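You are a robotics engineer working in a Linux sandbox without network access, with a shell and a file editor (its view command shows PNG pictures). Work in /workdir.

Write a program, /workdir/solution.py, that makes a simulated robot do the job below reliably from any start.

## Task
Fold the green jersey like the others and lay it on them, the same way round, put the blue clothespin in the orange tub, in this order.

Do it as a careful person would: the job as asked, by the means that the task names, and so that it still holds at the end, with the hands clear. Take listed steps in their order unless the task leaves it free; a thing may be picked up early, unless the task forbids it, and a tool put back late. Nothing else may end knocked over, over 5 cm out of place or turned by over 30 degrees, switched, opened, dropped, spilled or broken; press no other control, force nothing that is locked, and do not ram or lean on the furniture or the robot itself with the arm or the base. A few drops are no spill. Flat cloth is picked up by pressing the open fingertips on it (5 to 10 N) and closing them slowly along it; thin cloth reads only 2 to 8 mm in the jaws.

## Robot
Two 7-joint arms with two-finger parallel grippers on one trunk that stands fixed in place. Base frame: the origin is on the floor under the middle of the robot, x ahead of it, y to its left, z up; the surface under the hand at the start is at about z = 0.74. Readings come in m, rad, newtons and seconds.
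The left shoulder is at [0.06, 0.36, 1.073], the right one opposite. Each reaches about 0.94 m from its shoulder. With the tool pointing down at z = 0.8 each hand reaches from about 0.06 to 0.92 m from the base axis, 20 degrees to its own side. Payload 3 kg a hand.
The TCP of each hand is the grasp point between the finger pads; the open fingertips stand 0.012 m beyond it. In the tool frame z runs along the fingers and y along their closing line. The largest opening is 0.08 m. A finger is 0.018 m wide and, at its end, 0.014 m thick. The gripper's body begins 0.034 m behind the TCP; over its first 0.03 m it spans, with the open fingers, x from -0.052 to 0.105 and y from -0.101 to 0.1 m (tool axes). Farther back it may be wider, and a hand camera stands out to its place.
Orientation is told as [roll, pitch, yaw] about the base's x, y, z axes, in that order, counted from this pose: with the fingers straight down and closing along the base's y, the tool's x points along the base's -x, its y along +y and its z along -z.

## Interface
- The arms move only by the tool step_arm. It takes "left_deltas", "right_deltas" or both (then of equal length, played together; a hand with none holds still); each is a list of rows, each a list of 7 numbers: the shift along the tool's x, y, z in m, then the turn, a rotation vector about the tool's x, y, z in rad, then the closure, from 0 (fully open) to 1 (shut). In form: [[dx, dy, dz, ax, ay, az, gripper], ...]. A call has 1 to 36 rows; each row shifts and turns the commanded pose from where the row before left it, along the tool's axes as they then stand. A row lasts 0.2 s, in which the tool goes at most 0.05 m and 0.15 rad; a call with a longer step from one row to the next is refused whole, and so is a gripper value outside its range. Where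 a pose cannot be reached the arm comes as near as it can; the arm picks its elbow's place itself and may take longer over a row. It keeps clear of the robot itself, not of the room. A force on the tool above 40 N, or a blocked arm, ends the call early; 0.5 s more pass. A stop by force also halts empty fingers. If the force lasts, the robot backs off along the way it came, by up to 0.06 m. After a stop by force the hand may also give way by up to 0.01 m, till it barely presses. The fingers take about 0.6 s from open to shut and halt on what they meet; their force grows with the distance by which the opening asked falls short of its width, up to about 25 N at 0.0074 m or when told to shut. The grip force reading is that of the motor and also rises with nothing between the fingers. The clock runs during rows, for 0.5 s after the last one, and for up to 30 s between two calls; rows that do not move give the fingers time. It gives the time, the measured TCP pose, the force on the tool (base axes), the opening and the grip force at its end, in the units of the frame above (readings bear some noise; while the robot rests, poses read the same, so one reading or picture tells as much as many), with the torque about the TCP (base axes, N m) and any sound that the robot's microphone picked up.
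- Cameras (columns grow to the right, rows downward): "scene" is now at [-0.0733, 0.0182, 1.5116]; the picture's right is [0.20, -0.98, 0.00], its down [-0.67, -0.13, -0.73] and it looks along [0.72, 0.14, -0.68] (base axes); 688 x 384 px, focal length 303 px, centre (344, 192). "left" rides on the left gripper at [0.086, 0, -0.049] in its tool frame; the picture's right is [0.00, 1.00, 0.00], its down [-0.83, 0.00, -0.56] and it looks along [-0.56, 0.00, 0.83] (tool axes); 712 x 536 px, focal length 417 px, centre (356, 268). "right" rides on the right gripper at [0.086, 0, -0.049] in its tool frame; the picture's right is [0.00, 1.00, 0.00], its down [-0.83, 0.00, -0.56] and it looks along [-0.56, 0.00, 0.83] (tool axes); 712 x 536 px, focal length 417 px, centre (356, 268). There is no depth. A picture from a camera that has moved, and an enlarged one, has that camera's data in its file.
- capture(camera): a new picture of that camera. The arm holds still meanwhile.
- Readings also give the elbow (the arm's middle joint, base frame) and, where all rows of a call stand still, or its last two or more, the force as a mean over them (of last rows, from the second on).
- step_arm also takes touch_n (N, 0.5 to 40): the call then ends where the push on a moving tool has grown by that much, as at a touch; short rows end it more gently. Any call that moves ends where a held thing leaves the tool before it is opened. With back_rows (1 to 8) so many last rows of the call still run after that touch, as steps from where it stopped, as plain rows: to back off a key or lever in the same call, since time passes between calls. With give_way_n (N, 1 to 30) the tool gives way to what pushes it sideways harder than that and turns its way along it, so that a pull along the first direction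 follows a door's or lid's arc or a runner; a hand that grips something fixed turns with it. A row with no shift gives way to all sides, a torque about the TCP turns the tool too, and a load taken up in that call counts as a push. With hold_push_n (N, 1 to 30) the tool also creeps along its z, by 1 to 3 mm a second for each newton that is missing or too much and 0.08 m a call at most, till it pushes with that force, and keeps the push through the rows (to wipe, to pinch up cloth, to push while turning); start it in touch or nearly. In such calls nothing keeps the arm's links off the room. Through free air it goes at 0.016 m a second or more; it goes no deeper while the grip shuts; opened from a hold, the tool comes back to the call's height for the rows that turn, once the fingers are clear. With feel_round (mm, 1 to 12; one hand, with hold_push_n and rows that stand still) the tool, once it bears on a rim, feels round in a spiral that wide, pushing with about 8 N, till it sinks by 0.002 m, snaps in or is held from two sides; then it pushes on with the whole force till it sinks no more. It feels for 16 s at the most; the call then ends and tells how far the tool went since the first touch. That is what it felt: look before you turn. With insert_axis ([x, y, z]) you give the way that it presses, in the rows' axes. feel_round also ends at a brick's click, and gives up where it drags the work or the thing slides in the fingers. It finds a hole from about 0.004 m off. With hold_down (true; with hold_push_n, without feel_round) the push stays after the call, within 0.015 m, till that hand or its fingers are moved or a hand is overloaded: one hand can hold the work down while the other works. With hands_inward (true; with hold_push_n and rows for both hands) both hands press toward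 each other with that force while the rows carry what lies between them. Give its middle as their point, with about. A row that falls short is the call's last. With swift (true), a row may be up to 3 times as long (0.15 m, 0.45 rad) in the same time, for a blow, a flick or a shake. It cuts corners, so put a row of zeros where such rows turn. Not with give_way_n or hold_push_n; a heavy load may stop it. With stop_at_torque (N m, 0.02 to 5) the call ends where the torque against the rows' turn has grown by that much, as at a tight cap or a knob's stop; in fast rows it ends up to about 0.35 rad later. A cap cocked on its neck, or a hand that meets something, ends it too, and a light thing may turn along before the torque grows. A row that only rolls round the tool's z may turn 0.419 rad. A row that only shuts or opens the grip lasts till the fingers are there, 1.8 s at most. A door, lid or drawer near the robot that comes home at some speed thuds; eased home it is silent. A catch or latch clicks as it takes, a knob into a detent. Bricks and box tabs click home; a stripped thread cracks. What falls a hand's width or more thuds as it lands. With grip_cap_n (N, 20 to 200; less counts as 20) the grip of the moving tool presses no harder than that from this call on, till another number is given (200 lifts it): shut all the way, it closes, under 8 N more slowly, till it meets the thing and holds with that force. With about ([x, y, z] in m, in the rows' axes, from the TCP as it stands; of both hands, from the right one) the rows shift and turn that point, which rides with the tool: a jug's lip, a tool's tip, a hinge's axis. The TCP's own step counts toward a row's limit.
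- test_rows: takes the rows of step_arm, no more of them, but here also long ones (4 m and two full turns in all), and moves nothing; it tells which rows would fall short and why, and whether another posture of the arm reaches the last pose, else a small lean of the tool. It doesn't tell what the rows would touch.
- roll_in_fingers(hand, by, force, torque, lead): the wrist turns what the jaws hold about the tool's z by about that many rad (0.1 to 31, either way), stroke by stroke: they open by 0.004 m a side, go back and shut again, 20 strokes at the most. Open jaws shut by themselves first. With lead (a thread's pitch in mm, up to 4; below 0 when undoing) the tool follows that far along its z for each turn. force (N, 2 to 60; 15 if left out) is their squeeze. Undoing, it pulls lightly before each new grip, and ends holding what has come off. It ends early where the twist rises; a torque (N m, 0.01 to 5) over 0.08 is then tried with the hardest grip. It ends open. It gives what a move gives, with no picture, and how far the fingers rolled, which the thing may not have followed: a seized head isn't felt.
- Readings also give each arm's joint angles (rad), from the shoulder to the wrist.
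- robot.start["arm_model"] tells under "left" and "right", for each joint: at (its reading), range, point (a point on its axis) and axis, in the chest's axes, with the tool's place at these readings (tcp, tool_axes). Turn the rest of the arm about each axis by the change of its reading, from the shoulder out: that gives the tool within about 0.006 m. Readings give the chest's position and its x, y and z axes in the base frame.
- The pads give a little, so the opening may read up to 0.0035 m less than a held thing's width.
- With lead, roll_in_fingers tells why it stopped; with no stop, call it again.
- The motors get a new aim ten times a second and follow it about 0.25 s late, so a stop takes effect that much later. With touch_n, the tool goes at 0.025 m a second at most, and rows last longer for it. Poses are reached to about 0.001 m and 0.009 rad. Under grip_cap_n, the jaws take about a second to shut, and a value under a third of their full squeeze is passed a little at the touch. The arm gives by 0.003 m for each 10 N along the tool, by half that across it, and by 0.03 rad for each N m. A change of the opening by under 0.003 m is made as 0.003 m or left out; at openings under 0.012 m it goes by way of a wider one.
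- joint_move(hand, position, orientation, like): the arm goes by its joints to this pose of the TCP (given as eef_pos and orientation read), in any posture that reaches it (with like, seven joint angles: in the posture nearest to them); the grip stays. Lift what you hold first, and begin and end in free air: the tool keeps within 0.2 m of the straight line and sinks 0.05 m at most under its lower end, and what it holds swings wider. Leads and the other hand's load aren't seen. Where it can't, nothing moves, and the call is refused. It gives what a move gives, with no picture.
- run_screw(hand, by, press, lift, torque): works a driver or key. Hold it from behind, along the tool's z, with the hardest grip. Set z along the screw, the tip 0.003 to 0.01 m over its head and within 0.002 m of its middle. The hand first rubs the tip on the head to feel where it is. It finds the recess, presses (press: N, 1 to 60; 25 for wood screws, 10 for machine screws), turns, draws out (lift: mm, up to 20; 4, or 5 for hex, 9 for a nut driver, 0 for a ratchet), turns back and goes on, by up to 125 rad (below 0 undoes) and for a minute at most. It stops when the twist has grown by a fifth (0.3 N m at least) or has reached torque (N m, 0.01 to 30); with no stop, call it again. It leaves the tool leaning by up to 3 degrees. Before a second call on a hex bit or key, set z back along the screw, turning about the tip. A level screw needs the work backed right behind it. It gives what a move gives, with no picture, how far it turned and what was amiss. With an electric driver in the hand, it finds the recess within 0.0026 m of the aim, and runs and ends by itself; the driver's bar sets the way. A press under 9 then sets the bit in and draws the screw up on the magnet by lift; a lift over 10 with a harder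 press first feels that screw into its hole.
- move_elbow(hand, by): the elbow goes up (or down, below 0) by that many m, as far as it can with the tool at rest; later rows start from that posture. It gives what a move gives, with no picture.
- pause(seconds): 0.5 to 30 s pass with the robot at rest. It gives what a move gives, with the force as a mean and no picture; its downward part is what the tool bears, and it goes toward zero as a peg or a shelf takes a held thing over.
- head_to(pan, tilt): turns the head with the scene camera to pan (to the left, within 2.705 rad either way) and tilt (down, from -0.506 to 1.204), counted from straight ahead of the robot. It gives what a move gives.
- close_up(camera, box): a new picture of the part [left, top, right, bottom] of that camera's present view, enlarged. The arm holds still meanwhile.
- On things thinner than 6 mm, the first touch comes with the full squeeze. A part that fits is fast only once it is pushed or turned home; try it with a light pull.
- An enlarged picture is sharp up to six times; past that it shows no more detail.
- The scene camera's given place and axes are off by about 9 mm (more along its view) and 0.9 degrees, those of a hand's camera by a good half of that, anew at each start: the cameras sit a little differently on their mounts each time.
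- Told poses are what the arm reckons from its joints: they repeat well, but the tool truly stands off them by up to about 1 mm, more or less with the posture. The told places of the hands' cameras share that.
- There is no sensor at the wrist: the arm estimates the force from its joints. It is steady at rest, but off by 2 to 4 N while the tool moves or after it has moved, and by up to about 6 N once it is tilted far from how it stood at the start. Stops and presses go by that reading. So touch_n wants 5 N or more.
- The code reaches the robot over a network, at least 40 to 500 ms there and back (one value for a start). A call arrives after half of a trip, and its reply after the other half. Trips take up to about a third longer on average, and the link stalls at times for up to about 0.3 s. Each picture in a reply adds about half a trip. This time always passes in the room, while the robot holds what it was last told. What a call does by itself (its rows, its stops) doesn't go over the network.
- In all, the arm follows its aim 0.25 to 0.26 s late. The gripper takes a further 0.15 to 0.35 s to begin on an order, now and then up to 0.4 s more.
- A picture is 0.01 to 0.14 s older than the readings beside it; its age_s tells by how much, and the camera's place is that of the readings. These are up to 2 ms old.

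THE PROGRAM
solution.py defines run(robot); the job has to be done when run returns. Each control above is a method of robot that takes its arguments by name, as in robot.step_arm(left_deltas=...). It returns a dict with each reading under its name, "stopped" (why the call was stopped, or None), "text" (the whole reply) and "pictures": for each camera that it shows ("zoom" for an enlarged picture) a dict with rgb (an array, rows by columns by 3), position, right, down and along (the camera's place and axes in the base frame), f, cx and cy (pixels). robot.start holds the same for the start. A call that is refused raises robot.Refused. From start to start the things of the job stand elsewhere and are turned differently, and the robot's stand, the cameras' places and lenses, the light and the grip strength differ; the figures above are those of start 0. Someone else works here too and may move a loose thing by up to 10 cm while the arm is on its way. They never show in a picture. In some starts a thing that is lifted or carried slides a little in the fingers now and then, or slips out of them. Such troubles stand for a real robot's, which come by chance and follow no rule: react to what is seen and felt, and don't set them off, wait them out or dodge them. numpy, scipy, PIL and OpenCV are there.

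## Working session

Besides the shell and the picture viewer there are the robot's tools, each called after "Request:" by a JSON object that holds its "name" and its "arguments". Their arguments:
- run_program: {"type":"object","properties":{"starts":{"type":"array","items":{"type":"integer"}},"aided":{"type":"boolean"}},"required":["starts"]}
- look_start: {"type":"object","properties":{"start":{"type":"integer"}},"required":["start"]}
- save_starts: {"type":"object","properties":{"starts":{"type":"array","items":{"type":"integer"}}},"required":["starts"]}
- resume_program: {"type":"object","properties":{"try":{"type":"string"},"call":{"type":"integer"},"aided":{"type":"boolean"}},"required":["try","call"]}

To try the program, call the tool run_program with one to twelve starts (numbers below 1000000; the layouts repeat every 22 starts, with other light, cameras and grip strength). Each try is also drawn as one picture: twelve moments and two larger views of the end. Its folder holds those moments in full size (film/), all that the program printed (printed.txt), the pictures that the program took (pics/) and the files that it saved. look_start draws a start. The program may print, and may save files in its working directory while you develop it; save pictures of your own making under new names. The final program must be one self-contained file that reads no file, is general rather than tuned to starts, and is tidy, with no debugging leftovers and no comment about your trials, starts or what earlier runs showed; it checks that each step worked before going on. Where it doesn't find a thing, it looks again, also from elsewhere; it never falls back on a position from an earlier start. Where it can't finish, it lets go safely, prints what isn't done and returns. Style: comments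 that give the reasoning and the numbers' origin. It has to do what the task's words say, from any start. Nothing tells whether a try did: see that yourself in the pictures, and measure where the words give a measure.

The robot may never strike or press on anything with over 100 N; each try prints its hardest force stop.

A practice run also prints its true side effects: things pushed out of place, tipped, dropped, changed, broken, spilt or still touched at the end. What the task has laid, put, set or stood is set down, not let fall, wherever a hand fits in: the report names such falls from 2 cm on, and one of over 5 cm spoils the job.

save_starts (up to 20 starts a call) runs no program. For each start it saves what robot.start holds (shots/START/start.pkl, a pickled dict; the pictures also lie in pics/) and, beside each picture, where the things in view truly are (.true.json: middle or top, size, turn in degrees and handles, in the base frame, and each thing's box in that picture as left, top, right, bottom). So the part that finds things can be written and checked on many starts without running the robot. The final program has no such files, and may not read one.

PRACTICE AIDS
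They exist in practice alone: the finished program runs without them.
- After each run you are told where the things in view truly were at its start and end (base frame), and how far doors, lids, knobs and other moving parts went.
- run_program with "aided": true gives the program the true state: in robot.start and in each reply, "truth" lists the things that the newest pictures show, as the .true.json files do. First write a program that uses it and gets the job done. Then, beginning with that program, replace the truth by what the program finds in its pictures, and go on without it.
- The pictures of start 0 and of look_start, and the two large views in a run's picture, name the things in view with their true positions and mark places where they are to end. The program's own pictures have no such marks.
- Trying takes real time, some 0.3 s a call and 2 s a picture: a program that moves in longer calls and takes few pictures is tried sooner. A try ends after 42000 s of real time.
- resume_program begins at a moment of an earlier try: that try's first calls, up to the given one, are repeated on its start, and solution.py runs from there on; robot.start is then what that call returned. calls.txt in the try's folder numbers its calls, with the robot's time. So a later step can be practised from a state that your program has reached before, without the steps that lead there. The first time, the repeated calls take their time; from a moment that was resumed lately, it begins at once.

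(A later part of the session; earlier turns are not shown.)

```bash
cd /workdir; ls; wc -l src/*.py; cat make.sh; cat src/a_base.py
```

```text
__pycache__
exp6.py
lib.py
make.sh
pics
runs
shots
solution.py
src
src_014
src_015
src_019
src_022
start0
tools
view
  566 src/a_base.py
  894 src/b_job.py
   65 src/c_dev.py
   11 src/d_air.py
  117 src/e_var.py
   73 src/f_two.py
   29 src/g_dev.py
   15 src/h_probe.py
   23 src/i_force.py
   21 src/p_arms.py
    7 src/x.py
 1821 total
#!/bin/sh
# make.sh [extra files]: solution.py = core (+ development parts)
cd /workdir/src && cat a_base.py b_job.py "$@" > /workdir/solution.py && python3 -m py_compile /workdir/solution.py && wc -l /workdir/solution.py
"""Fold the green jersey, lay it on the pile, then put the blue clothespin in the orange tub.

The jersey is hung up by a tip, spread by two corners and laid flat across the table, collar to
the left. Both sides are folded onto its back and the collar is folded down to the hem. Only the
right hand reaches the pile, and a bundle that hangs from one hand falls into pleats, so the
bundle is slid up onto the pile. Every step is planned from a new picture and checked by the
next one. Lengths are in m and angles in degrees, in the base frame.
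"""
from collections import namedtuple
from contextlib import suppress
from itertools import zip_longest

import cv2
import numpy as np
from scipy.optimize import least_squares
from scipy.spatial import cKDTree
from scipy.spatial.transform import Rotation

HANDS = ('left', 'right')
SIDE = {'left': 1, 'right': -1}

# From the robot's description.
TABLE = 0.74
SHOULDER = {hand: np.array([0.06, 0.36 * SIDE[hand], 1.073]) for hand in HANDS}
DOWN = np.diag([-1.0, 1.0, -1.0])       # the tool's axes at orientation zero
OPEN = 0.08
ROW_SHIFT, ROW_TURN, MOST_ROWS = 0.048, 0.145, 36

# Measured on the things themselves.
PILE_TOP = TABLE + 0.041
HEAP_TOP = TABLE + 0.08
THICKEST = 0.013                        # jaws that are wider apart have not shut on cloth
TUB_SIZE, TUB_TOP, TUB_WALL = (0.125, 0.100), TABLE + 0.04, 0.007
PIN_SIZE, PIN_TOP = (0.076, 0.018), TABLE + 0.016
# One half of the flat jersey's outline, as (across, from the hem up).
HEM_CORNER, ARMPIT = (0.172, 0.0), (0.178, 0.27)
CUFF_LOW, CUFF_TOP = (0.222, 0.262), (0.277, 0.343)
SEAM, COLLAR, NECK = (0.16, 0.433), (0.06, 0.478), (0.0, 0.46)
SHOULDER_HOLD = (0.172, 0.424)          # where the line of the side seam meets the shoulder


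class Setback(Exception):
    """A step did not give what it should."""


def require(condition, complaint):
    if not condition:
        raise Setback(complaint)


# ---------------------------------------------------------------------------- plane geometry

def heading(degrees):
    return np.array([np.cos(np.radians(degrees)), np.sin(np.radians(degrees))])


def angle(vector):
    return np.degrees(np.arctan2(vector[1], vector[0]))


def wrap(degrees, middle=0.0, period=360.0):
    return (degrees - middle + period / 2) % period - period / 2 + middle


def distance(a, b):
    return np.linalg.norm(np.subtract(a, b), axis=-1)


def polyline(corners, spacing=0.004):
    corners = np.asarray(corners, float)
    return np.concatenate([np.linspace(a, b, int(distance(a, b) / spacing) + 2)
                           for a, b in zip(corners, corners[1:])])


def mirrored(point):
    return -point[0], point[1]


class Frame:
    """Axes on the table: v runs along the heading yaw, u to the right of it."""

    def __init__(self, origin, yaw, size=None):
        self.origin, self.yaw, self.size = np.array(origin, float), float(yaw), size
        self.axes = np.array([heading(yaw - 90), heading(yaw)])

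    def world(self, uv):
        return self.origin + np.asarray(uv, float) @ self.axes

    def local(self, xy):
        return (np.asarray(xy, float) - self.origin) @ self.axes.T

    def corners(self):
        return self.world(np.array([[-1, -1], [1, -1], [1, 1], [-1, 1]]) * self.size / 2)

    def clearance(self, xy):
        """How far points lie outside the rectangle of this size about the origin."""
        return np.linalg.norm(np.maximum(abs(self.local(xy)) - self.size / 2, 0), axis=-1)


def rectangle(points):
    """The smallest rectangle round the points, with v along its longer sides."""
    middle, (a, b), yaw = cv2.minAreaRect(np.float32(points) * 1000)
    return Frame(np.array(middle) / 1000, yaw if a > b else yaw + 90, np.sort([a, b]) / 1000)


# ---------------------------------------------------------------------------- the arms

def posture(yaw, tilt=0.0, toward=None):
    """The tool turned by yaw about the vertical, then leaning by tilt toward a heading.

    The jaws close square to the heading yaw. The camera rides behind the fingers and looks
    forward along that heading.
    """
    return np.r_[yaw, tilt * heading(yaw if toward is None else toward)]


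def lean(pose):
    return Rotation.from_rotvec(np.radians([pose[2], -pose[1], 0.0]))


def tool_axes(pose):
    return (lean(pose) * Rotation.from_euler('z', pose[0], degrees=True)).as_matrix() @ DOWN


def bearing(hand, at):
    return angle(np.subtract(at[:2], SHOULDER[hand][:2]))


def middle_yaw(hand, at):
    """By the arm model the last joint turns the hand 164 degrees either way from this yaw."""
    return bearing(hand, at) - 45 * SIDE[hand]


def within_turn(hand, at, yaw):
    """The nearest yaw that keeps a little clear of the ends of the last joint."""
    return np.clip(yaw, middle_yaw(hand, at) - 159, middle_yaw(hand, at) + 159)


def in_reach(hand, at, pose):
    """By the arm model the wrist sits 0.207 m up the tool and 0.088 m off its axis, and the
    elbow is nearly straight when the wrist is 0.70 m from the shoulder."""
    z = tool_axes(pose)[:, 2]
    back = SHOULDER[hand] - (np.asarray(at) - 0.207 * z)
    return np.hypot(back @ z, np.linalg.norm(back - (back @ z) * z) - 0.088) < 0.70


def reaching(hand, at, yaw, tilt=0.0):
    """The posture with the least lean away from the shoulder that reaches this point."""
    poses = [posture(yaw, t, bearing(hand, at)) for t in np.arange(tilt, 70, 2.0)]
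    return next((pose for pose in poses if in_reach(hand, at, pose)), poses[-1])


def gripping(hand, at, yaw, slack=0.0, upright=15):
    """A posture to grip at this point with the jaws level and closing square to yaw, give or
    take slack; None where the arm is too short.

    Level jaws may lean only along their heading. Past upright degrees the camera would come down
    on the work, so the hand is then turned round.
    """
    outward = bearing(hand, at)
    yaw = wrap(yaw, outward, 180)
    for give in np.linspace(0, slack, 4):
        toward = yaw + np.clip(outward - yaw, -give, give)
        for tilt in range(0, 37 if give == slack else upright + 1, 3):
            pose = posture(toward, tilt)
            if all(in_reach(hand, np.add(at, [0, 0, up]), pose) for up in (0, 0.05)):
                if tilt <= upright:
                    return pose
                round_about = toward - 180 * SIDE[hand]
                if within_turn(hand, at, round_about) == round_about:
                    return posture(round_about, tilt, toward)
    return None


def tip_depth(pose):
    """How far the lowest edge of the fingertips (0.018 m wide) lies under the TCP."""
    tilt = np.radians(np.hypot(*pose[1:]))
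    return 0.012 * np.cos(tilt) + 0.009 * np.sin(tilt)


def body_depth(pose):
    """How far the lowest corner of the gripper's body lies under the TCP."""
    corners = np.array([[-0.052, -0.1, -0.034], [-0.052, 0.1, -0.034], [0.03, -0.1, -0.034],
                        [0.03, 0.1, -0.034], [0.105, -0.03, -0.034], [0.105, 0.03, -0.034]])
    return -(corners @ tool_axes(pose)[2]).min()


# A waypoint: place, posture, opening (None keeps each as it is) and the least number of rows.
To = namedtuple('To', 'at pose gap rows', defaults=(None, None, None, 1))


class Arms:
    def __init__(self, robot):
        self.robot = robot
        self.readings = robot.start
        self.asked = {hand: self.gap(hand) for hand in HANDS}
        self.aim = {}       # rows count from the commanded place, which a pressing hand is not at

    def at(self, hand):
        return np.array(self.readings[hand + '_eef_pos'])

    def gap(self, hand):
        return self.readings[hand + '_finger_gap']

    def holds(self, hand):
        """Empty jaws shut to zero; a single layer of cloth keeps them 0.0015 m apart."""
        return self.asked[hand] == 0 and self.gap(hand) > 0.0008

    def pose(self, hand):
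        """The present posture, with yaw counted within the range of the last joint."""
        turn = Rotation.from_euler('xyz', self.readings[hand + '_orientation'])
        z = turn.apply([0, 0, -1])
        pose = posture(0, np.degrees(np.arccos(np.clip(-z[2], -1, 1))), angle(z))
        yaw = angle((lean(pose).inv() * turn).apply([1, 0, 0]))
        pose[0] = wrap(yaw, middle_yaw(hand, self.at(hand)))
        return pose

    def rows(self, ways):
        """Rows that lead the hands, in step, through their waypoints."""
        now = {hand: np.r_[self.aim.get(hand, self.at(hand)), self.pose(hand), self.asked[hand]]
               for hand in ways}
        rows = {hand: [] for hand in ways}
        for legs in zip_longest(*ways.values(), fillvalue=To()):
            goals, count = {}, max(leg.rows for leg in legs)
            for hand, leg in zip(ways, legs):
                goal = goals[hand] = now[hand].copy()
                for part, value in ((slice(0, 3), leg.at), (slice(3, 6), leg.pose), (6, leg.gap)):
                    if value is not None:
                        goal[part] = value
                way = Rotation.from_matrix([tool_axes(p) for p in
                                            np.linspace(now[hand][3:6], goal[3:6], 9)])
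                turn = 8 * (way[:-1].inv() * way[1:]).magnitude().max()
                shift = distance(goal[:3], now[hand][:3])
                count = max(count, int(np.ceil(max(shift / ROW_SHIFT, turn / ROW_TURN))))
            for hand in ways:
                steps = np.linspace(now[hand], goals[hand], count + 1)
                for a, b in zip(steps, steps[1:]):
                    axes = tool_axes(a[3:6])
                    turn = Rotation.from_matrix(axes.T @ tool_axes(b[3:6])).as_rotvec()
                    closure = np.clip(1 - b[6] / OPEN, 0, 1)
                    rows[hand].append(np.r_[axes.T @ (b[:3] - a[:3]), turn, closure].tolist())
            now = goals
        return rows, now

    def move(self, ways, **options):
        """Moves the hands, and checks that they arrived and still hold what they held."""
        rows, goals = self.rows(ways)
        carrying = [hand for hand in ways if self.holds(hand)
                    and all(row[6] == 1 for row in rows[hand])]
        for first in range(0, len(next(iter(rows.values()))), MOST_ROWS):
            part = {hand + '_deltas': rows[hand][first:first + MOST_ROWS] for hand in ways}
            self.readings = self.robot.step_arm(**part, **options)
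            stopped, short = self.readings['stopped'], 'out of reach' in self.readings['text']
            if stopped or short:
                break
        if stopped and not carrying and 'left the tool' in stopped:
            stopped, short = None, True     # cloth sprang out of the closing jaws
        for hand, goal in goals.items():
            self.aim.pop(hand, None)
            if not (stopped or short):
                self.asked[hand] = goal[6]
                if 0.002 < self.at(hand)[2] - goal[2] and distance(self.at(hand), goal[:3]) < 0.01:
                    self.aim[hand] = goal[:3]
            elif hand not in carrying:
                self.asked[hand] = self.gap(hand) if self.gap(hand) > THICKEST else goal[6]
        require(not stopped or 'touch_n' in options, f'a move was stopped: {stopped}')
        for hand, goal in goals.items():
            require(hand not in carrying or self.holds(hand), f'the {hand} hand lost what it held')
            require(stopped or distance(self.at(hand), goal[:3]) < 0.03,
                    f'the {hand} hand fell short of its aim')
        return stopped

    def pinch(self, spots, middle=None, opening=0.04, least=0.0026, thick=0.0, above=0.06):
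        """Pinches up cloth at spots {hand: (xy, posture)}; gives the places of the holds.

        Fingertips aimed 0.0015 m into the table press with 8 to 10 N through the arm's give.
        Front and back of the jersey together read 0.003 m or more; a hand that reads less has
        only the upper layer and tries again: harder and, if the cloth's middle is given, wider
        and nearer to it.
        """
        holds = {}
        for again in range(4):
            ways = {}
            for hand, (xy, pose) in spots.items():
                wider = 0.0
                if middle is not None:
                    xy, wider = xy + 0.005 * again * heading(angle(middle - xy)), 0.008 * again
                holds[hand] = xy
                z = TABLE + thick - 0.0015 - 0.0008 * again + tip_depth(pose)
                ways[hand] = [To([*xy, z + above], pose, opening + wider),
                              To([*xy, z + 0.012], rows=2), To([*xy, z], rows=2)]
            self.move(ways)
            for rows in (3, 1, 1):      # a fold that springs out of the jaws halts the closing
                wide = [hand for hand in spots if self.gap(hand) > THICKEST]
                if wide:
                    self.move({hand: [To(gap=0, rows=rows)] for hand in wide})
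            spots = {hand: spot for hand, spot in spots.items()
                     if not (self.holds(hand) and least <= self.gap(hand) < THICKEST)}
            if not spots:
                return holds
            self.release(spots, max(0.03, opening - 0.015), above=above)
        raise Setback('the cloth could not be pinched up')

    def release(self, hands, opening=0.03, onward=(0, 0), above=0.06, pose=None):
        """Opens and lifts the hands. Going onward first, the rear finger wipes flat the tab of
        cloth that stood between the jaws."""
        self.move({hand: [To(gap=opening)]
                   + [To(self.at(hand) + [*onward, 0.002], pose, rows=2)] * any(onward)
                   + [To(self.at(hand) + [*onward, above], rows=2)] for hand in hands})

    def part(self):
        """Hands that are close together cannot rise side by side. The left arm lies over the
        right one, so it leaves first."""
        left = self.at('left')
        if distance(left, self.at('right')) < 0.28:
            self.move({'left': [To(left + [0, 0, 0.08]), To(left + [-0.03, 0.18, 0.16])]})

    def press(self, hand, force):
        """Lowers the hand in steps till it bears on something with this force; gives the height
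        at which it is then aimed. Arm and fingertips give 0.001 m for about 2.3 N."""
        free, aim = self.readings[hand + '_force'][2], self.at(hand)
        for _ in range(16):
            missing = force - (self.readings[hand + '_force'][2] - free)
            if missing < 2:
                return aim[2]
            self.aim[hand], aim = aim, aim - [0, 0, min(0.004, missing / 2300)]
            self.move({hand: [To(aim, rows=2)]})
            self.aim[hand] = aim
        raise Setback('there is nothing under the hand')

    def wipe(self, hand, start, end, z, pose=None, opening=None):
        """Draws the fingertips along just over the cloth, which flips a folded-back end out."""
        self.move({hand: [To([*start, z + 0.05], pose, opening), To([*start, z], rows=2),
                          To([*end, z], rows=5), To([*end, z + 0.05], rows=2)]})

    def picture(self, camera, box=None):
        if box is None:
            return dict(self.robot.capture(camera=camera)['pictures'][camera])
        return dict(self.robot.close_up(camera=camera, box=box)['pictures']['zoom'])

    def look(self, hand, xy, yaw, height=0.31):
        """A picture of a place on the table. The camera sees from straight under itself forward,
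        so the hand stops a little short of the place; it faces one that it cannot get over."""
        yaw = within_turn(hand, xy, yaw)
        at = np.r_[xy - 0.3 * height * heading(yaw), TABLE + height]
        if not in_reach(hand, at, posture(yaw, 8, bearing(hand, at))):
            yaw = bearing(hand, xy)
            at[:2] = xy - 0.3 * height * heading(yaw)
            while not in_reach(hand, at, posture(yaw)):
                at[:2] -= 0.01 * heading(yaw)
        self.move({hand: [To(at, reaching(hand, at, yaw), OPEN)]})
        return self.picture(hand)

    def rest(self, hands=HANDS):
        """High and to the side, where the scene camera sees the table under the hands."""
        self.move({hand: [To([*self.at(hand)[:2], max(self.at(hand)[2], 0.92)]),
                          To([0.55, 0.40 * SIDE[hand], 1.17], posture(0), OPEN)] for hand in hands})


# ---------------------------------------------------------------------------- seeing

# Hue from, hue to, and least saturation (of 255). The bare table stays under 65.
COLOURS = {'green': (115, 180, 75), 'red': (335, 370, 80), 'orange': (8, 30, 125),
           'yellow': (32, 62, 125), 'blue': (200, 240, 95)}
# Pictures are redrawn as maps of the table: rows run toward the robot, columns to its right.
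CELL, MAP_CORNER, MAP_SHAPE = 0.002, np.array([1.10, 0.80]), (370, 1000)


def coloured(picture, colour):
    low, high, saturation = COLOURS[colour]
    hsv = cv2.cvtColor(cv2.GaussianBlur(np.ascontiguousarray(picture['rgb']), (3, 3), 0),
                       cv2.COLOR_RGB2HSV_FULL)
    return (((hsv[..., 0] * (360 / 256) - low) % 360 < high - low)
            & (hsv[..., 1] > saturation) & (hsv[..., 2] > 20))


def intrinsics(picture):
    """The matrix from directions in the base frame to homogeneous pixels."""
    f = picture['f']
    return (np.array([[f, 0, picture['cx']], [0, f, picture['cy']], [0, 0, 1]])
            @ np.array([picture['right'], picture['down'], picture['along']]))


def pixel(picture, point):
    u, v, w = intrinsics(picture) @ (np.asarray(point) - picture['position'])
    return np.array([u / w, v / w])


def sight(picture, pixels, axis, level):
    """Where the pixels' lines of sight meet the plane on which one coordinate has this level."""
    rays = np.c_[pixels, np.ones(len(pixels))] @ np.linalg.inv(intrinsics(picture)).T
    eye = np.asarray(picture['position'])
    return eye + rays * (level - eye[axis]) / rays[:, axis:axis + 1]


def redraw(picture, image, z):
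    """An image from this camera as a map of the level plane at height z."""
    corner = np.r_[MAP_CORNER, z] - picture['position']
    matrix = intrinsics(picture) @ np.c_[[0, -CELL, 0], [-CELL, 0, 0], corner]
    drawn = cv2.warpPerspective(image, matrix, MAP_SHAPE[::-1],
                                flags=cv2.INTER_LINEAR | cv2.WARP_INVERSE_MAP)
    rows, columns = np.ogrid[:MAP_SHAPE[0], :MAP_SHAPE[1]]
    drawn[matrix[2, 0] * columns + matrix[2, 1] * rows + matrix[2, 2] < 0.01] = 0
    return drawn


def footprint(picture, colour, *heights):
    """A map of where a thing of this colour stands. Seen aslant, a thick thing hides the table
    behind it; what it covers at all of its heights is its true footprint."""
    mask = np.uint8(coloured(picture, colour)) * 255
    return np.all([redraw(picture, mask, z) > 127 for z in heights], axis=0)


def places(mask):
    return MAP_CORNER - CELL * np.argwhere(mask)


def cells(xy):
    return np.clip(np.int32(np.round((MAP_CORNER - xy) / CELL)), 0, np.subtract(MAP_SHAPE, 1))


def outlines(mask):
    """The outer outlines of a map's patches, the largest first."""
    mask = cv2.morphologyEx(np.uint8(mask), cv2.MORPH_CLOSE, np.ones((3, 3)))
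    mask = cv2.morphologyEx(mask, cv2.MORPH_OPEN, np.ones((3, 3)))
    found = cv2.findContours(mask, cv2.RETR_EXTERNAL, cv2.CHAIN_APPROX_NONE)[0]
    return [MAP_CORNER - CELL * contour[:, 0, ::-1]
            for contour in sorted(found, key=cv2.contourArea, reverse=True)]


def area(outline):
    return cv2.contourArea(np.float32(outline))


def enclosed(outline):
    """The map of all that lies within an outline."""
    corners = np.ascontiguousarray(cells(outline)[:, ::-1], np.int32)
    return cv2.fillPoly(np.zeros(MAP_SHAPE, np.uint8), [corners], 1) > 0


def lettering(mask, outline):
    """The places of the white print: the holes in a jersey's patch of colour."""
    holes = np.uint8(enclosed(outline) & ~mask)
    return places(cv2.morphologyEx(holes, cv2.MORPH_OPEN, np.ones((3, 3))))


def collar_way(mask, folded):
    """Of a folded jersey's four headings, the one toward its collar: the white number lies in
    the middle of the opposite half. None where no number shows."""
    patch = np.mgrid[-0.03:0.03:0.003, -0.095:-0.03:0.003].reshape(2, -1).T
    white = {}
    for yaw in folded.yaw + np.arange(0, 360, 90):
        rows, columns = cells(Frame(folded.origin, yaw).world(patch)).T
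        white[wrap(yaw)] = 1 - mask[rows, columns].mean()
    second, most = sorted(white, key=white.get)[-2:]
    return most if white[most] > 0.1 and white[most] > 1.5 * white[second] else None


def hull(outline):
    corners = cv2.convexHull(np.float32(outline))[:, 0]
    return polyline([*corners, corners[0]], CELL)


def find_pile(picture):
    """The top jersey of the pile, with v toward its collar."""
    mask = footprint(picture, 'red', PILE_TOP - 0.005, PILE_TOP - 0.012)
    for outline in map(hull, outlines(mask)[:1]):
        pile = rectangle(outline)
        if (pile.size[0] > 0.18 and 0.21 < pile.size[1] < 0.29
                and area(outline) > 0.8 * pile.size.prod()):
            yaw = collar_way(mask, pile)
            if yaw is not None:
                return squared(outline, yaw)
    return None


def find_thing(picture, colour, size, top, near, within, avoid=None):
    """The patch of this colour and about this size (length, width) that is nearest to a place.
    Gaps as wide as that between a pin's two thin legs are filled."""
    disc = cv2.getStructuringElement(cv2.MORPH_ELLIPSE, (11, 11))
    upper, lower = (cv2.morphologyEx(np.uint8(footprint(picture, colour, z)), cv2.MORPH_CLOSE, disc)
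                    for z in (top, (TABLE + top) / 2))
    found = [thing for thing in map(rectangle, outlines(upper & lower)[:12])
             if abs(thing.size[1] - size[0]) < 0.028 and abs(thing.size[0] - size[1]) < 0.022
             and distance(thing.origin, near) < within
             and (avoid is None or avoid.clearance(thing.origin) > 0.05)]
    return min(found, key=lambda thing: distance(thing.origin, near), default=None)


def table_edge(picture, start, axis, way):
    """The first sharp change of colour on the way from start along x or y, as the median over a
    band 0.5 m broad. The coloured things on the table and their shadows do not count."""
    rgb = np.ascontiguousarray(picture['rgb'])
    things = np.any([footprint(picture, colour, TABLE) for colour in ('green', 'red')], axis=0)
    bare = cv2.dilate(np.uint8(things), np.ones((17, 17))) == 0
    seen = redraw(picture, np.full_like(rgb[..., 0], 255), TABLE) == 255
    cell, half = cells(start), int(0.25 / CELL)
    band = np.s_[cell[axis]::-way, max(cell[1 - axis] - half, 0):cell[1 - axis] + half]
    image, bare, seen = (np.moveaxis(layer, axis, 0)[band] for layer in
                         (np.log(redraw(picture, rgb, TABLE) + 10.0), bare, seen))
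    change = np.ma.array(np.linalg.norm(image[6:] - image[:-6], axis=2) * bare[3:-3],
                         mask=~(seen[6:] & seen[:-6]))
    steps = np.ma.median(change, axis=1).filled(0) * (change.count(axis=1) > half)
    sharp = np.flatnonzero(steps > max(0.12, 3 * np.median(steps)))
    if not len(sharp):
        return None
    peak = steps[sharp[0]:sharp[0] + 8] ** 2
    return start[axis] + way * CELL * (3 + sharp[0] + peak @ np.arange(len(peak)) / peak.sum())


def match(shape, outline, guesses, front):
    """Lays a shape on an outline. Gives its frame and the share of it that lies within 0.01 m of
    the outline; what would hang over the table's front edge does not count."""
    tree = cKDTree(outline)

    def misses(x):
        points = Frame(x[:2], x[2] * 300).world(shape)      # a degree is worth 0.003 m
        return np.where(points[:, 0] > front + 0.008, tree.query(points)[0], 0.006)

    fits = []
    for guess in guesses:
        x = np.r_[guess.origin, guess.yaw / 300]
        for scale in (0.02, 0.005):
            x = least_squares(misses, x, loss='cauchy', f_scale=scale, diff_step=1e-3,
                              max_nfev=25).x
        frame = Frame(x[:2], x[2] * 300)
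        seen = frame.world(shape)[:, 0] > front + 0.008
        fits.append((frame, np.sum(misses(x)[seen] < 0.01) / max(seen.sum(), 0.6 * len(shape))))
    return max(fits, key=lambda fit: fit[1])


def crossings(uv, axis, level):
    """The least and greatest other coordinate where an outline crosses a line."""
    off = abs(uv[:, axis] - level)
    along = uv[off < off.min() + 0.003, 1 - axis]
    return along.min(), along.max()


def edge_line(uv, side, low, high):
    """Slope and offset of u over v along one long side of an outline."""
    v = np.linspace(low, high, 25)
    u = np.array([crossings(uv, 1, level)[side > 0] for level in v])
    slope = np.median((u[12:] - u[:13]) / (v[12:] - v[:13]))
    return slope, np.median(u - slope * v)


def collar_offset(uv, u):
    """How far the neckline, a dip between two points, lies beside u; v runs up the jersey."""
    offsets = np.arange(-0.046, 0.047, 0.002)
    left, middle, right = (np.array([crossings(uv, 0, u + point + offset)[1] for offset in offsets])
                           for point in (-COLLAR[0], 0, COLLAR[0]))
    return offsets[np.argmax(np.convolve(left + right - 2 * middle, np.ones(3), 'same'))]


def squared(outline, yaw):
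    """The rectangle that an outline's four sides keep to, with v near this heading."""
    rough = rectangle(outline)
    frame = Frame(rough.origin, wrap(rough.yaw, yaw, 90))
    slopes = [edge_line(frame.local(outline), side, -0.09, 0.08)[0] for side in (-1, 1)]
    frame = Frame(rough.origin, frame.yaw - np.degrees(np.mean(slopes)))
    uv = frame.local(outline)
    left, right = np.median([crossings(uv, 1, v) for v in np.linspace(-0.09, 0.08, 18)], axis=0)
    ends = np.array([crossings(uv, 0, u) for u in np.linspace(-0.08, 0.08, 17)])
    low, high = np.median(ends[:, 0]), np.percentile(ends[:, 1], 80)
    return Frame(frame.world(((left + right) / 2, (low + high) / 2)), frame.yaw,
                 np.array([right - left, high - low]))
```

```bash
cd /workdir; sed -n 1,460p src/b_job.py
```

```text
# ---------------------------------------------------------------------------- the job

# The small things: colour, size, top, and how they are gripped (height of the TCP, opening,
# least reading when held). The tub is taken by a long wall, above the pin that lies in it.
Kind = namedtuple('Kind', 'name colour size top grip_z opening least')
TUB = Kind('the orange tub', 'orange', TUB_SIZE, TUB_TOP, TUB_TOP - 0.002, 0.036, 0.0015)
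PIN = Kind('the blue clothespin', 'blue', PIN_SIZE, PIN_TOP, TABLE + 0.016, 0.045, 0.008)

ATTEMPTS = 8
FLAT_LENGTH = COLLAR[1]
FOLD_WIDTH = 0.206                      # between the creases; it bulges to the others' 0.215 m
DIAGONAL = 0.46                         # only a cuff and the far hem corner are farther apart
GATHERED = 0.025                        # of the bundle's length, by jaws that close from 0.064 m
# At the same size the green jersey looks this much wider and longer than the red one, whose
# round edges and shaded sides do not count.
LOOKS_LARGER = np.array([0.018, 0.012])
ACROSS = {'left': -90, 'right': 90}     # jaws close along x, with the cameras on the outside
HANG = np.array([0.66, 0.04, 1.48])     # the jersey, 0.56 m from tip to tip, hangs clear of all


class Job:
    def __init__(self, robot):
        self.robot, self.arms = robot, Arms(robot)
        self.pan = robot.start['head pan, tilt'][0]
        self.scene_error = np.zeros(2)  # of the scene camera, in parts of its focal length
        self.seen = {}                  # kind: where it was seen last
        self.tub_home = None            # set while the tub stands aside
        self.pile_home = None           # set while the pile is out of its place
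        self.laid = None                # the green jersey in the pile's axes, once it lies there
        self.heap = self.pile = None
        # numpy raises ValueError where a picture shows nothing of what is to be measured.
        self.troubles = Setback, robot.Refused, ValueError

    # ------------------------------------------------------------------------ finding things

    def scene(self, box):
        picture = self.arms.picture('scene', box)
        picture['cx'] += picture['f'] * self.scene_error[0]
        picture['cy'] += picture['f'] * self.scene_error[1]
        return picture

    def overview(self, pan):
        self.robot.head_to(pan=float(pan), tilt=0.62)
        return self.scene([114, 62, 574, 322])

    def views(self):
        """Pictures of the whole table: from the head first, then from either hand."""
        self.arms.rest()
        for turn in (0, 0.4, -0.4):
            yield self.overview(self.pan + turn)
        for hand in HANDS:
            for y in (0.6, 0.2):
                yield self.arms.look(hand, np.array([0.7, y * SIDE[hand]]), ACROSS[hand])
            self.arms.rest([hand])

    def search(self, find, name, first=None):
        """What find makes of the first picture, or else of any other; and that picture."""
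        for source in ([first] if first else [], self.views()):
            for picture in source:
                found = find(picture)
                if found is not None:
                    return found, picture
        raise Setback(f'{name} was not found')

    def finder(self, kind, near, within):
        return lambda picture: find_thing(picture, kind.colour, kind.size, kind.top, near, within,
                                          self.pile)

    def locate_heap(self):
        def find(picture):
            found = outlines(footprint(picture, 'green', TABLE + 0.005, TABLE + 0.025))
            return found[0] if found and area(found[0]) > 0.01 else None
        self.heap = rectangle(self.search(find, 'the green jersey')[0])

    def side_view(self, folded):
        """A folded jersey from close by. It is always seen from its own right side, so the
        camera's error is the same for all of them and drops out when one is laid on another."""
        return self.arms.look('right', folded.origin, folded.yaw + 90)

    def locate_pile(self):
        for _ in range(3):
            picture = self.side_view(self.pile)
            pile = find_pile(picture)
            if pile is None:
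                self.pile = self.search(find_pile, 'the pile')[0]
                continue
            moved, self.pile = distance(pile.origin, self.pile.origin), pile
            if moved < 0.04:
                return
        raise Setback('the pile was not seen clearly')

    def survey(self):
        self.locate_heap()
        self.pan = np.arctan2(self.heap.origin[1], self.heap.origin[0] + 0.07)
        view = self.overview(self.pan)
        rough, seen_in = self.search(find_pile, 'the pile', view)
        self.pile = rough
        self.locate_pile()
        # The hand camera is the truer one, so the pile serves to set the scene camera right.
        error = (pixel(seen_in, [*rough.origin, PILE_TOP])
                 - pixel(seen_in, [*self.pile.origin, PILE_TOP])) / seen_in['f']
        if seen_in is view and np.linalg.norm(error) < 0.045:
            self.scene_error = error
            view['cx'] += view['f'] * error[0]
            view['cy'] += view['f'] * error[1]
        x, y = self.heap.origin[0], self.pile.origin[1]
        self.front = self.search(lambda picture: table_edge(picture, (x - 0.08, y + 0.15), 0, -1),
                                 "the table's front edge",
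                                 self.arms.look('right', np.array([x - 0.15, y]), 90))[0]
        self.ends = [self.search(lambda picture: table_edge(
            picture, self.heap.origin + [0.1, 0.2 * way], 1, way), "the table's end", view)[0]
                     for way in (-1, 1)]
        for kind in (TUB, PIN):
            self.seen[kind] = self.search(self.finder(kind, self.heap.origin, 0.7), kind.name,
                                          view)[0]
        # The hands reach equally well with the hem at y = -0.24. It moves right, as far as the
        # left hand allows, to leave the tub room on the table; and it keeps clear of the pile.
        self.hem = max(np.clip(self.ends[1] - 0.66, -0.34, -0.24),
                       self.pile.corners()[:, 1].max() + 0.025)
        self.arms.rest(['right'])

    # ------------------------------------------------------------------------ tub and pin

    @staticmethod
    def grip_on(kind, thing, hand):
        """Where and in which posture this hand grips the thing; None where it is too far."""
        spot = thing.origin
        if kind is TUB:
            walls = thing.world([[side * (TUB_SIZE[1] - TUB_WALL) / 2, 0] for side in (-1, 1)])
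            spot = walls[np.argmin(distance(walls, SHOULDER[hand][:2]))]
        at = np.r_[spot, kind.grip_z]
        pose = reaching(hand, at, wrap(thing.yaw, bearing(hand, at), 180))
        if np.hypot(*pose[1:]) > 10:
            pose = gripping(hand, at, thing.yaw, 45) if kind is PIN else None
        return None if pose is None else (at, pose)

    def hand_for(self, thing):
        return min(HANDS, key=lambda hand: distance(thing.origin, SHOULDER[hand][:2]))

    def inspect(self, kind, hand):
        """Looks at the thing from just above, till it lies where it was thought to lie."""
        for _ in range(4):
            guess = self.seen[kind]
            yaw = wrap(guess.yaw, bearing(hand, guess.origin), 180)
            picture = self.arms.look(hand, guess.origin, yaw, 0.2 if kind is TUB else 0.16)
            thing = self.finder(kind, guess.origin, 0.15)(picture)
            self.seen[kind] = thing or self.search(self.finder(kind, guess.origin, 0.4),
                                                   kind.name)[0]
            if thing and distance(thing.origin, guess.origin) < 0.02:
                return picture
        raise Setback(f'{kind.name} was not seen clearly')

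    def take(self, kind, hand):
        """Grips the thing gently; gives the place of the grip."""
        for _ in range(3):
            self.inspect(kind, hand)
            grip = self.grip_on(kind, self.seen[kind], hand)
            if grip is None:
                raise Setback(f'{kind.name} is out of reach')
            at, pose = grip
            self.arms.move({hand: [To(at + [0, 0, 0.04], pose, kind.opening)]}, grip_cap_n=20)
            if not self.arms.move({hand: [To(at, rows=4)]}, touch_n=10):
                self.arms.move({hand: [To(gap=0)]})
                if self.arms.gap(hand) > kind.least:
                    return at
            self.arms.release([hand], kind.opening)
        raise Setback(f'{kind.name} could not be gripped')

    def carry(self, kind, hand, goal):
        """Takes the thing and sets it down with its middle at the goal. It is carried just clear
        of the table, or of what lies in the way, so that a slip does no harm."""
        for _ in range(3):
            at = self.take(kind, hand)
            thing = self.seen[kind]
            way = polyline([thing.origin, goal])
            others = [(self.heap, HEAP_TOP), (self.pile, PILE_TOP + 0.03)]
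            others += [(seen, other.top) for other, seen in self.seen.items() if other is not kind]
            lift = 0.006 + max([0] + [top - TABLE + 0.01 for other, top in others if other and
                                      other.clearance(way).min() < kind.size[0] / 2 + 0.025])
            end = at + [*(goal - thing.origin), 0]
            try:
                self.arms.move({hand: [To(at + [0, 0, lift], rows=2),
                                       To(end + [0, 0, lift], rows=2 + len(way) // 8),
                                       To(end + [0, 0, 0.006]), To(end, rows=2)]})
            except Setback:
                self.seen[kind] = Frame(thing.origin + (self.arms.at(hand) - at)[:2], thing.yaw,
                                        thing.size)
                self.let_go()
                continue
            self.arms.release([hand], kind.opening)
            self.seen[kind] = Frame(goal, thing.yaw, thing.size)
            self.inspect(kind, hand)
            if distance(self.seen[kind].origin, goal) < 0.02:
                return
        raise Setback(f'{kind.name} could not be moved')

    def parking(self, kind):
        """A hand and a near place for a thing that is off the folding ground and off the way to
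        the pile; None if it lies clear already."""
        thing = self.seen[kind]
        reach = np.ptp(thing.corners(), axis=0) / 2
        way = cKDTree(polyline([(self.front + 0.2, self.hem), self.pile.origin]))

        def room(spots):
            beside = np.maximum(self.hem - 0.1 - spots[:, 1], spots[:, 1] - self.hem - FLAT_LENGTH - 0.04)
            return np.min([beside, way.query(spots)[0] - 0.18, self.heap.clearance(spots) - 0.1],
                          axis=0) - reach[1]

        if room(thing.origin[None])[0] > 0.03:
            return None
        spots = np.mgrid[self.front + reach[0] + 0.025:0.86:0.02,
                         self.ends[0] + 0.045:self.ends[1] - 0.045:0.005].reshape(2, -1).T
        free = room(spots) > 0
        for other, seen in self.seen.items():
            if other is not kind:       # with room for the open fingers beside either
                free &= seen.clearance(spots) > kind.size[0] / 2 + 0.04
        cost = distance(spots, thing.origin) - 3 * np.minimum(room(spots), 0.06)
        if kind is TUB:                 # at the front, to leave the pin a place behind it
            cost += 2 * spots[:, 0]
        for spot in spots[free][np.argsort(cost[free])]:
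            for hand in sorted(HANDS, key=lambda hand: distance(spot, SHOULDER[hand][:2])):
                grip = distance(spot, SHOULDER[hand][:2]) < 0.78 and self.grip_on(kind, thing, hand)
                if grip and in_reach(hand, grip[0] + [*(spot - thing.origin), 0], grip[1]):
                    return hand, spot
        raise Setback(f'there is no room to put {kind.name} aside')

    def clear_table(self):
        """The jersey needs more room than there is between the pile and the tub."""
        for kind in (TUB, PIN):
            plan = self.parking(kind)
            if plan:
                self.inspect(kind, plan[0])
                plan = self.parking(kind)
            if plan:
                if kind is TUB:
                    self.tub_home = plan[0], self.seen[TUB].origin
                self.carry(kind, *plan)
        self.arms.rest()
        for hand in HANDS:      # cloth wants the full grip again
            self.arms.move({hand: [To(self.arms.at(hand) + [0, 0, 0.005])]}, grip_cap_n=200)

    def return_tub(self):
        if self.tub_home:
            if self.heap:
                self.locate_heap()
                require(self.heap.clearance(self.tub_home[1]) > 0.07, 'the jersey lies there')
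            self.carry(TUB, *self.tub_home)
            self.tub_home = None

    def pin_into_tub(self):
        hand = self.hand_for(Frame((self.seen[TUB].origin + self.seen[PIN].origin) / 2, 0))
        for _ in range(3):
            # The pin goes lengthwise into the half of the tub that the other pin leaves free.
            picture = self.inspect(TUB, hand)
            tub = self.seen[TUB]
            if self.pin_is_in(picture):
                return
            yellow = tub.local(places(footprint(picture, 'yellow', PIN_TOP)))
            yellow = yellow[np.all(abs(yellow) < np.array(TUB_SIZE[::-1]) / 2 - TUB_WALL, axis=1)]
            spot = tub.world([-0.011 * np.sign(yellow[:, 0].mean()) if len(yellow) else 0, 0])
            at = self.take(PIN, hand)
            pose = posture(wrap(tub.yaw, bearing(hand, spot), 180))
            over, floor = TUB_TOP + 0.035, PIN.grip_z + 0.004
            try:
                self.arms.move({hand: [To([*at[:2], over], rows=2), To([*spot, over], pose, rows=6),
                                       To([*spot, TUB_TOP + 0.022], rows=2)]})
                self.arms.move({hand: [To([*spot, floor], rows=8)]}, touch_n=5)
                if self.arms.at(hand)[2] > floor + 0.016:
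                    raise Setback('the pin came down on the rim')
                self.arms.release([hand], self.arms.gap(hand) + 0.008)
            except Setback:
                if self.arms.holds(hand):
                    self.arms.move({hand: [To([*spot, over]), To([*at[:2], over]), To(at, rows=4)]})
                self.let_go()
        if not self.pin_is_in(self.inspect(TUB, hand)):
            raise Setback('the clothespin did not go into the tub')

    def pin_is_in(self, picture):
        blue = self.seen[TUB].local(places(footprint(picture, 'blue', PIN_TOP)))
        inside = np.all(abs(blue) < np.array(TUB_SIZE[::-1]) / 2 - TUB_WALL / 2, axis=1)
        return inside.sum() * CELL ** 2 > 0.3 * np.prod(PIN_SIZE)

    def let_go(self):
        """Lowers what the hands still hold till it touches, opens them, and lifts them."""
        high, low = {}, {}
        for hand in filter(self.arms.holds, HANDS):
            x, y, z = self.arms.at(hand)
            x = max(x, self.front + 0.05)
            pose = reaching(hand, [x, y, TABLE], self.arms.pose(hand)[0])
            high[hand] = [To([x, y, z + 0.01]), To([x, y, min(z + 0.01, 0.86)], pose)]
            low[hand] = [To([x, y, TABLE + 0.016])]
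        if high:
            with suppress(Setback, self.robot.Refused):
                self.arms.move(high)
                self.arms.move(low, touch_n=6)
        for hand in HANDS:
            with suppress(Setback, self.robot.Refused):
                self.arms.release([hand], 0.045)
                self.arms.part()

    # ------------------------------------------------------------------------ unfolding

    def cloth(self, pictures, z=TABLE + 0.005):
        """The jersey's outline and print. Of two pictures, each serves for its own end."""
        mask = footprint(pictures[0], 'green', z)
        if len(pictures) == 2:
            middle = (pictures[0]['position'][1] + pictures[1]['position'][1]) / 2
            column = int((MAP_CORNER[1] - middle) / CELL)
            mask[:, column:] = footprint(pictures[1], 'green', z)[:, column:]
        found = outlines(mask)
        if not found or area(found[0]) < 0.01:
            raise Setback('the jersey is not where it should be')
        return found[0], lettering(mask, found[0])

    def from_above(self, x, y, apart=0.24, z=TABLE + 0.005):
        ways = {}
        for hand in HANDS:
            at = [x, y + apart * SIDE[hand], 1.05]
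            ways[hand] = [To(at, reaching(hand, at, ACROSS[hand]), OPEN)]
        self.arms.move(ways)
        return self.cloth([self.arms.picture(hand) for hand in HANDS], z)

    def take_tip(self):
        """The left hand pinches the jersey's leftmost tip. Where that is too far for it, the
        right hand draws the tip nearer first."""
        tip = self.heap.origin + [0, np.ptp(self.heap.corners()[:, 1]) / 2]
        hand = None
        for _ in range(6):
            last, hand = hand, 'left' if distance(tip, SHOULDER['left'][:2]) < 0.84 else 'right'
            if last not in (None, hand):
                self.arms.rest([last])
            yaw = -70 if hand == 'left' else -90
            outline = self.cloth([self.arms.look(hand, tip - [0, 0.02], yaw, 0.24)])[0]
            near = np.min([distance(outline, SHOULDER[either][:2]) for either in HANDS], axis=0)
            outline = outline[(outline[:, 0] > self.front + 0.03) & (near < 0.84)]
            require(len(outline), 'the jersey is out of reach')
            guess, tip = tip, outline[outline[:, 1] > outline[:, 1].max() - 0.003].mean(axis=0)
            if distance(tip, guess) > 0.04:
                continue
            inward = angle(outline[distance(outline, tip) < 0.05].mean(axis=0) - tip)
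            spot = tip + 0.017 * heading(inward)
            pose = gripping(hand, [*spot, TABLE + 0.011], inward, 75)
            if pose is None:
                continue
            self.arms.pinch({hand: (spot, pose)}, spot + heading(inward), 0.045, 0.001)
            if hand == 'left':
                return
            tip = np.array([min(spot[0], 0.7), spot[1] + 0.2])
            self.arms.move({hand: [To([*spot, 0.78]), To([*tip, 0.79], rows=6), To([*tip, 0.76])]})
            self.arms.release([hand])
        raise Setback('no tip of the jersey could be taken')

    def lowest_corner(self, upper, lower):
        """The lowest point of the hanging jersey, and how broad that corner looks to the lower
        hand. This hand's camera tells its height and its x; the scene camera tells its y."""
        hold = self.arms.at(upper)

        def lowest(picture, axis, level):
            mask = cv2.morphologyEx(np.uint8(coloured(picture, 'green')), cv2.MORPH_OPEN,
                                    np.ones((3, 3)))
            points = sight(picture, np.argwhere(mask)[:, ::-1], axis, level)
            points = points[distance(points[:, :2], hold[:2]) < 0.15]
            require(len(points) > 300, 'the jersey does not hang from the hand')
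            z = np.sort(points[:, 2])[10]
            tip = points[points[:, 2] < z + 0.02, :2]
            return np.r_[tip.mean(axis=0), z], np.ptp(tip[:, 0])

        side = self.arms.picture(lower)
        x, _, z = lowest(side, 1, hold[1])[0]
        column, row = np.int32(pixel(self.arms.picture('scene'), [*hold[:2], z + 0.06])).tolist()
        behind = self.scene([column - 70, max(row - 40, 0), column + 70, row + 70])
        return lowest(side, 1, lowest(behind, 0, x)[0][1])

    def catch_corner(self, upper, lower):
        """The upper hand holds the jersey up, and the lower one takes the corner that hangs
        lowest. Gives the length of cloth between them. Right mirrors left."""
        side, (x, y, z) = SIDE[upper], self.arms.at(upper)
        top, level = HANG * [1, side, 1], posture(90 * side, 75)
        self.arms.move({
            upper: [To([x, y, max(z, 0.85)]),
                    To([0.66, (y + top[1]) / 2, max(z, 1.1)], posture(-75 * side, 10, -40 * side)),
                    To(top, posture(-82 * side, 50, -40 * side))],
            lower: [To(), To([0.58, -0.40 * side, 1.14], posture(35 * side, 15, 90 * side)),
                    To([0.66, -0.26 * side, 1.04], level, 0.065)]})
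        tip, breadth = self.lowest_corner(upper, lower)
        along, yaw = tool_axes(level)[:, 2], -82
        for again in range(3):
            # Jaws that close within the cloth's plane catch one layer or roll the front against
            # the back, which leaves pleats. Seen square on, a corner is 0.04 m broad or more.
            if again or breadth > 0.045:
                yaw -= 36
                self.arms.move({upper: [To(pose=posture(yaw * side, 50, -40 * side), rows=8),
                                        To(rows=4)]})
                tip = self.lowest_corner(upper, lower)[0]
            require(tip[2] > 0.88, 'the jersey hangs too low')
            # The pads close 0.02 m above the very tip, with the cloth well between them.
            self.arms.move({lower: [To(tip + [0, 0, 0.02] - 0.092 * along, rows=3)]})
            at = self.lowest_corner(upper, lower)[0] + [0, 0, 0.02] + 0.008 * along
            require(at[2] > 0.9, 'the jersey hangs too low')
            self.arms.move({lower: [To(at, rows=3), To(gap=0)]})
            both_layers = self.arms.gap(lower) > 0.0021
            if self.arms.holds(lower) and (both_layers or lower == 'left' or again == 2):
                return distance(self.arms.at(upper), self.arms.at(lower))
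            self.arms.move({lower: [To(gap=0.065), To(at - 0.14 * along, rows=3)]})
        raise Setback('the hanging corner could not be caught')

    def take_diagonal(self):
        """Gets a cuff and the far hem corner into the hands; gives the length between them.

        They are each other's lowest corner. After a setback the first tip may be any point of
        the jersey, so the hands then take turns till it has twice hung at its full length.
        """
        self.take_tip()
        self.robot.head_to(pan=0.0, tilt=0.6)
        trusted = self.attempt == 1
        for upper, lower in 3 * [HANDS, HANDS[::-1]]:
            length = self.catch_corner(upper, lower)
            if trusted and length > DIAGONAL:
                return length
            trusted = length > DIAGONAL
            ys = {hand: SIDE[hand] * max(length / 2 - 0.03, 0.1) for hand in HANDS}
            self.arms.move(self.sweep(ys, ACROSS, [(0.64, 1.33, 8)]))
            self.arms.release([upper], 0.045, above=0.03)
        raise Setback('the jersey did not come undone')

    def sweep(self, ys, yaws, path):
        """Both hands, each at its own y, follow one path of (x, z, rows)."""
        ways = {hand: [] for hand in HANDS}
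        for x, z, rows in path:
            for hand in HANDS:
                pose = reaching(hand, [x, ys[hand], z], yaws[hand])
                at = [x, ys[hand], max(z, TABLE + 0.012 + body_depth(pose))]
                ways[hand].append(To(at, pose, rows=rows))
        return ways

    def lay_away(self, ys, yaws, far):
        """Lowers the hanging jersey in front of the table and draws it over the front edge, which
        smooths it; the side that faced the robot comes to lie on top."""
        near = self.front - 0.05
        self.arms.move(self.sweep(ys, yaws, [(near, 1.0, 4), (near + 0.09, 0.88, 4),
                                             (far - 0.1, 0.80, 6), (far, 0.768, 4)]))
        self.arms.release(HANDS)

    def spread(self):
        """From any heap to the jersey lying flat, held up by a shoulder and the hem corner below."""
        length = self.take_diagonal()
        # Held by a cuff and the far hem corner, the jersey hangs doubled along that diagonal.
        # Laid toward the robot it shows its collar and the other shoulder.
        middle = np.clip(-0.04, self.hem + 0.235, self.hem + 0.27)
        ys = {hand: middle + SIDE[hand] * (length - 0.025) / 2 for hand in HANDS}
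        slack = {hand: ys[hand] - 0.03 * SIDE[hand] for hand in HANDS}
        ways = self.sweep(slack, ACROSS, [(0.72, 1.14, 1)])
        near = self.front - 0.05
        rest = self.sweep(ys, ACROSS, [(0.72, 1.14, 2), (near + 0.36, 1.07, 4),
                                       (near + 0.16, 0.86, 7), (near, 0.80, 5)])
        self.arms.move(ways)
        self.arms.move(rest)
        self.arms.move({'left': [To([self.front + 0.01, ys['left'] - 0.015, 0.79], rows=3),
```

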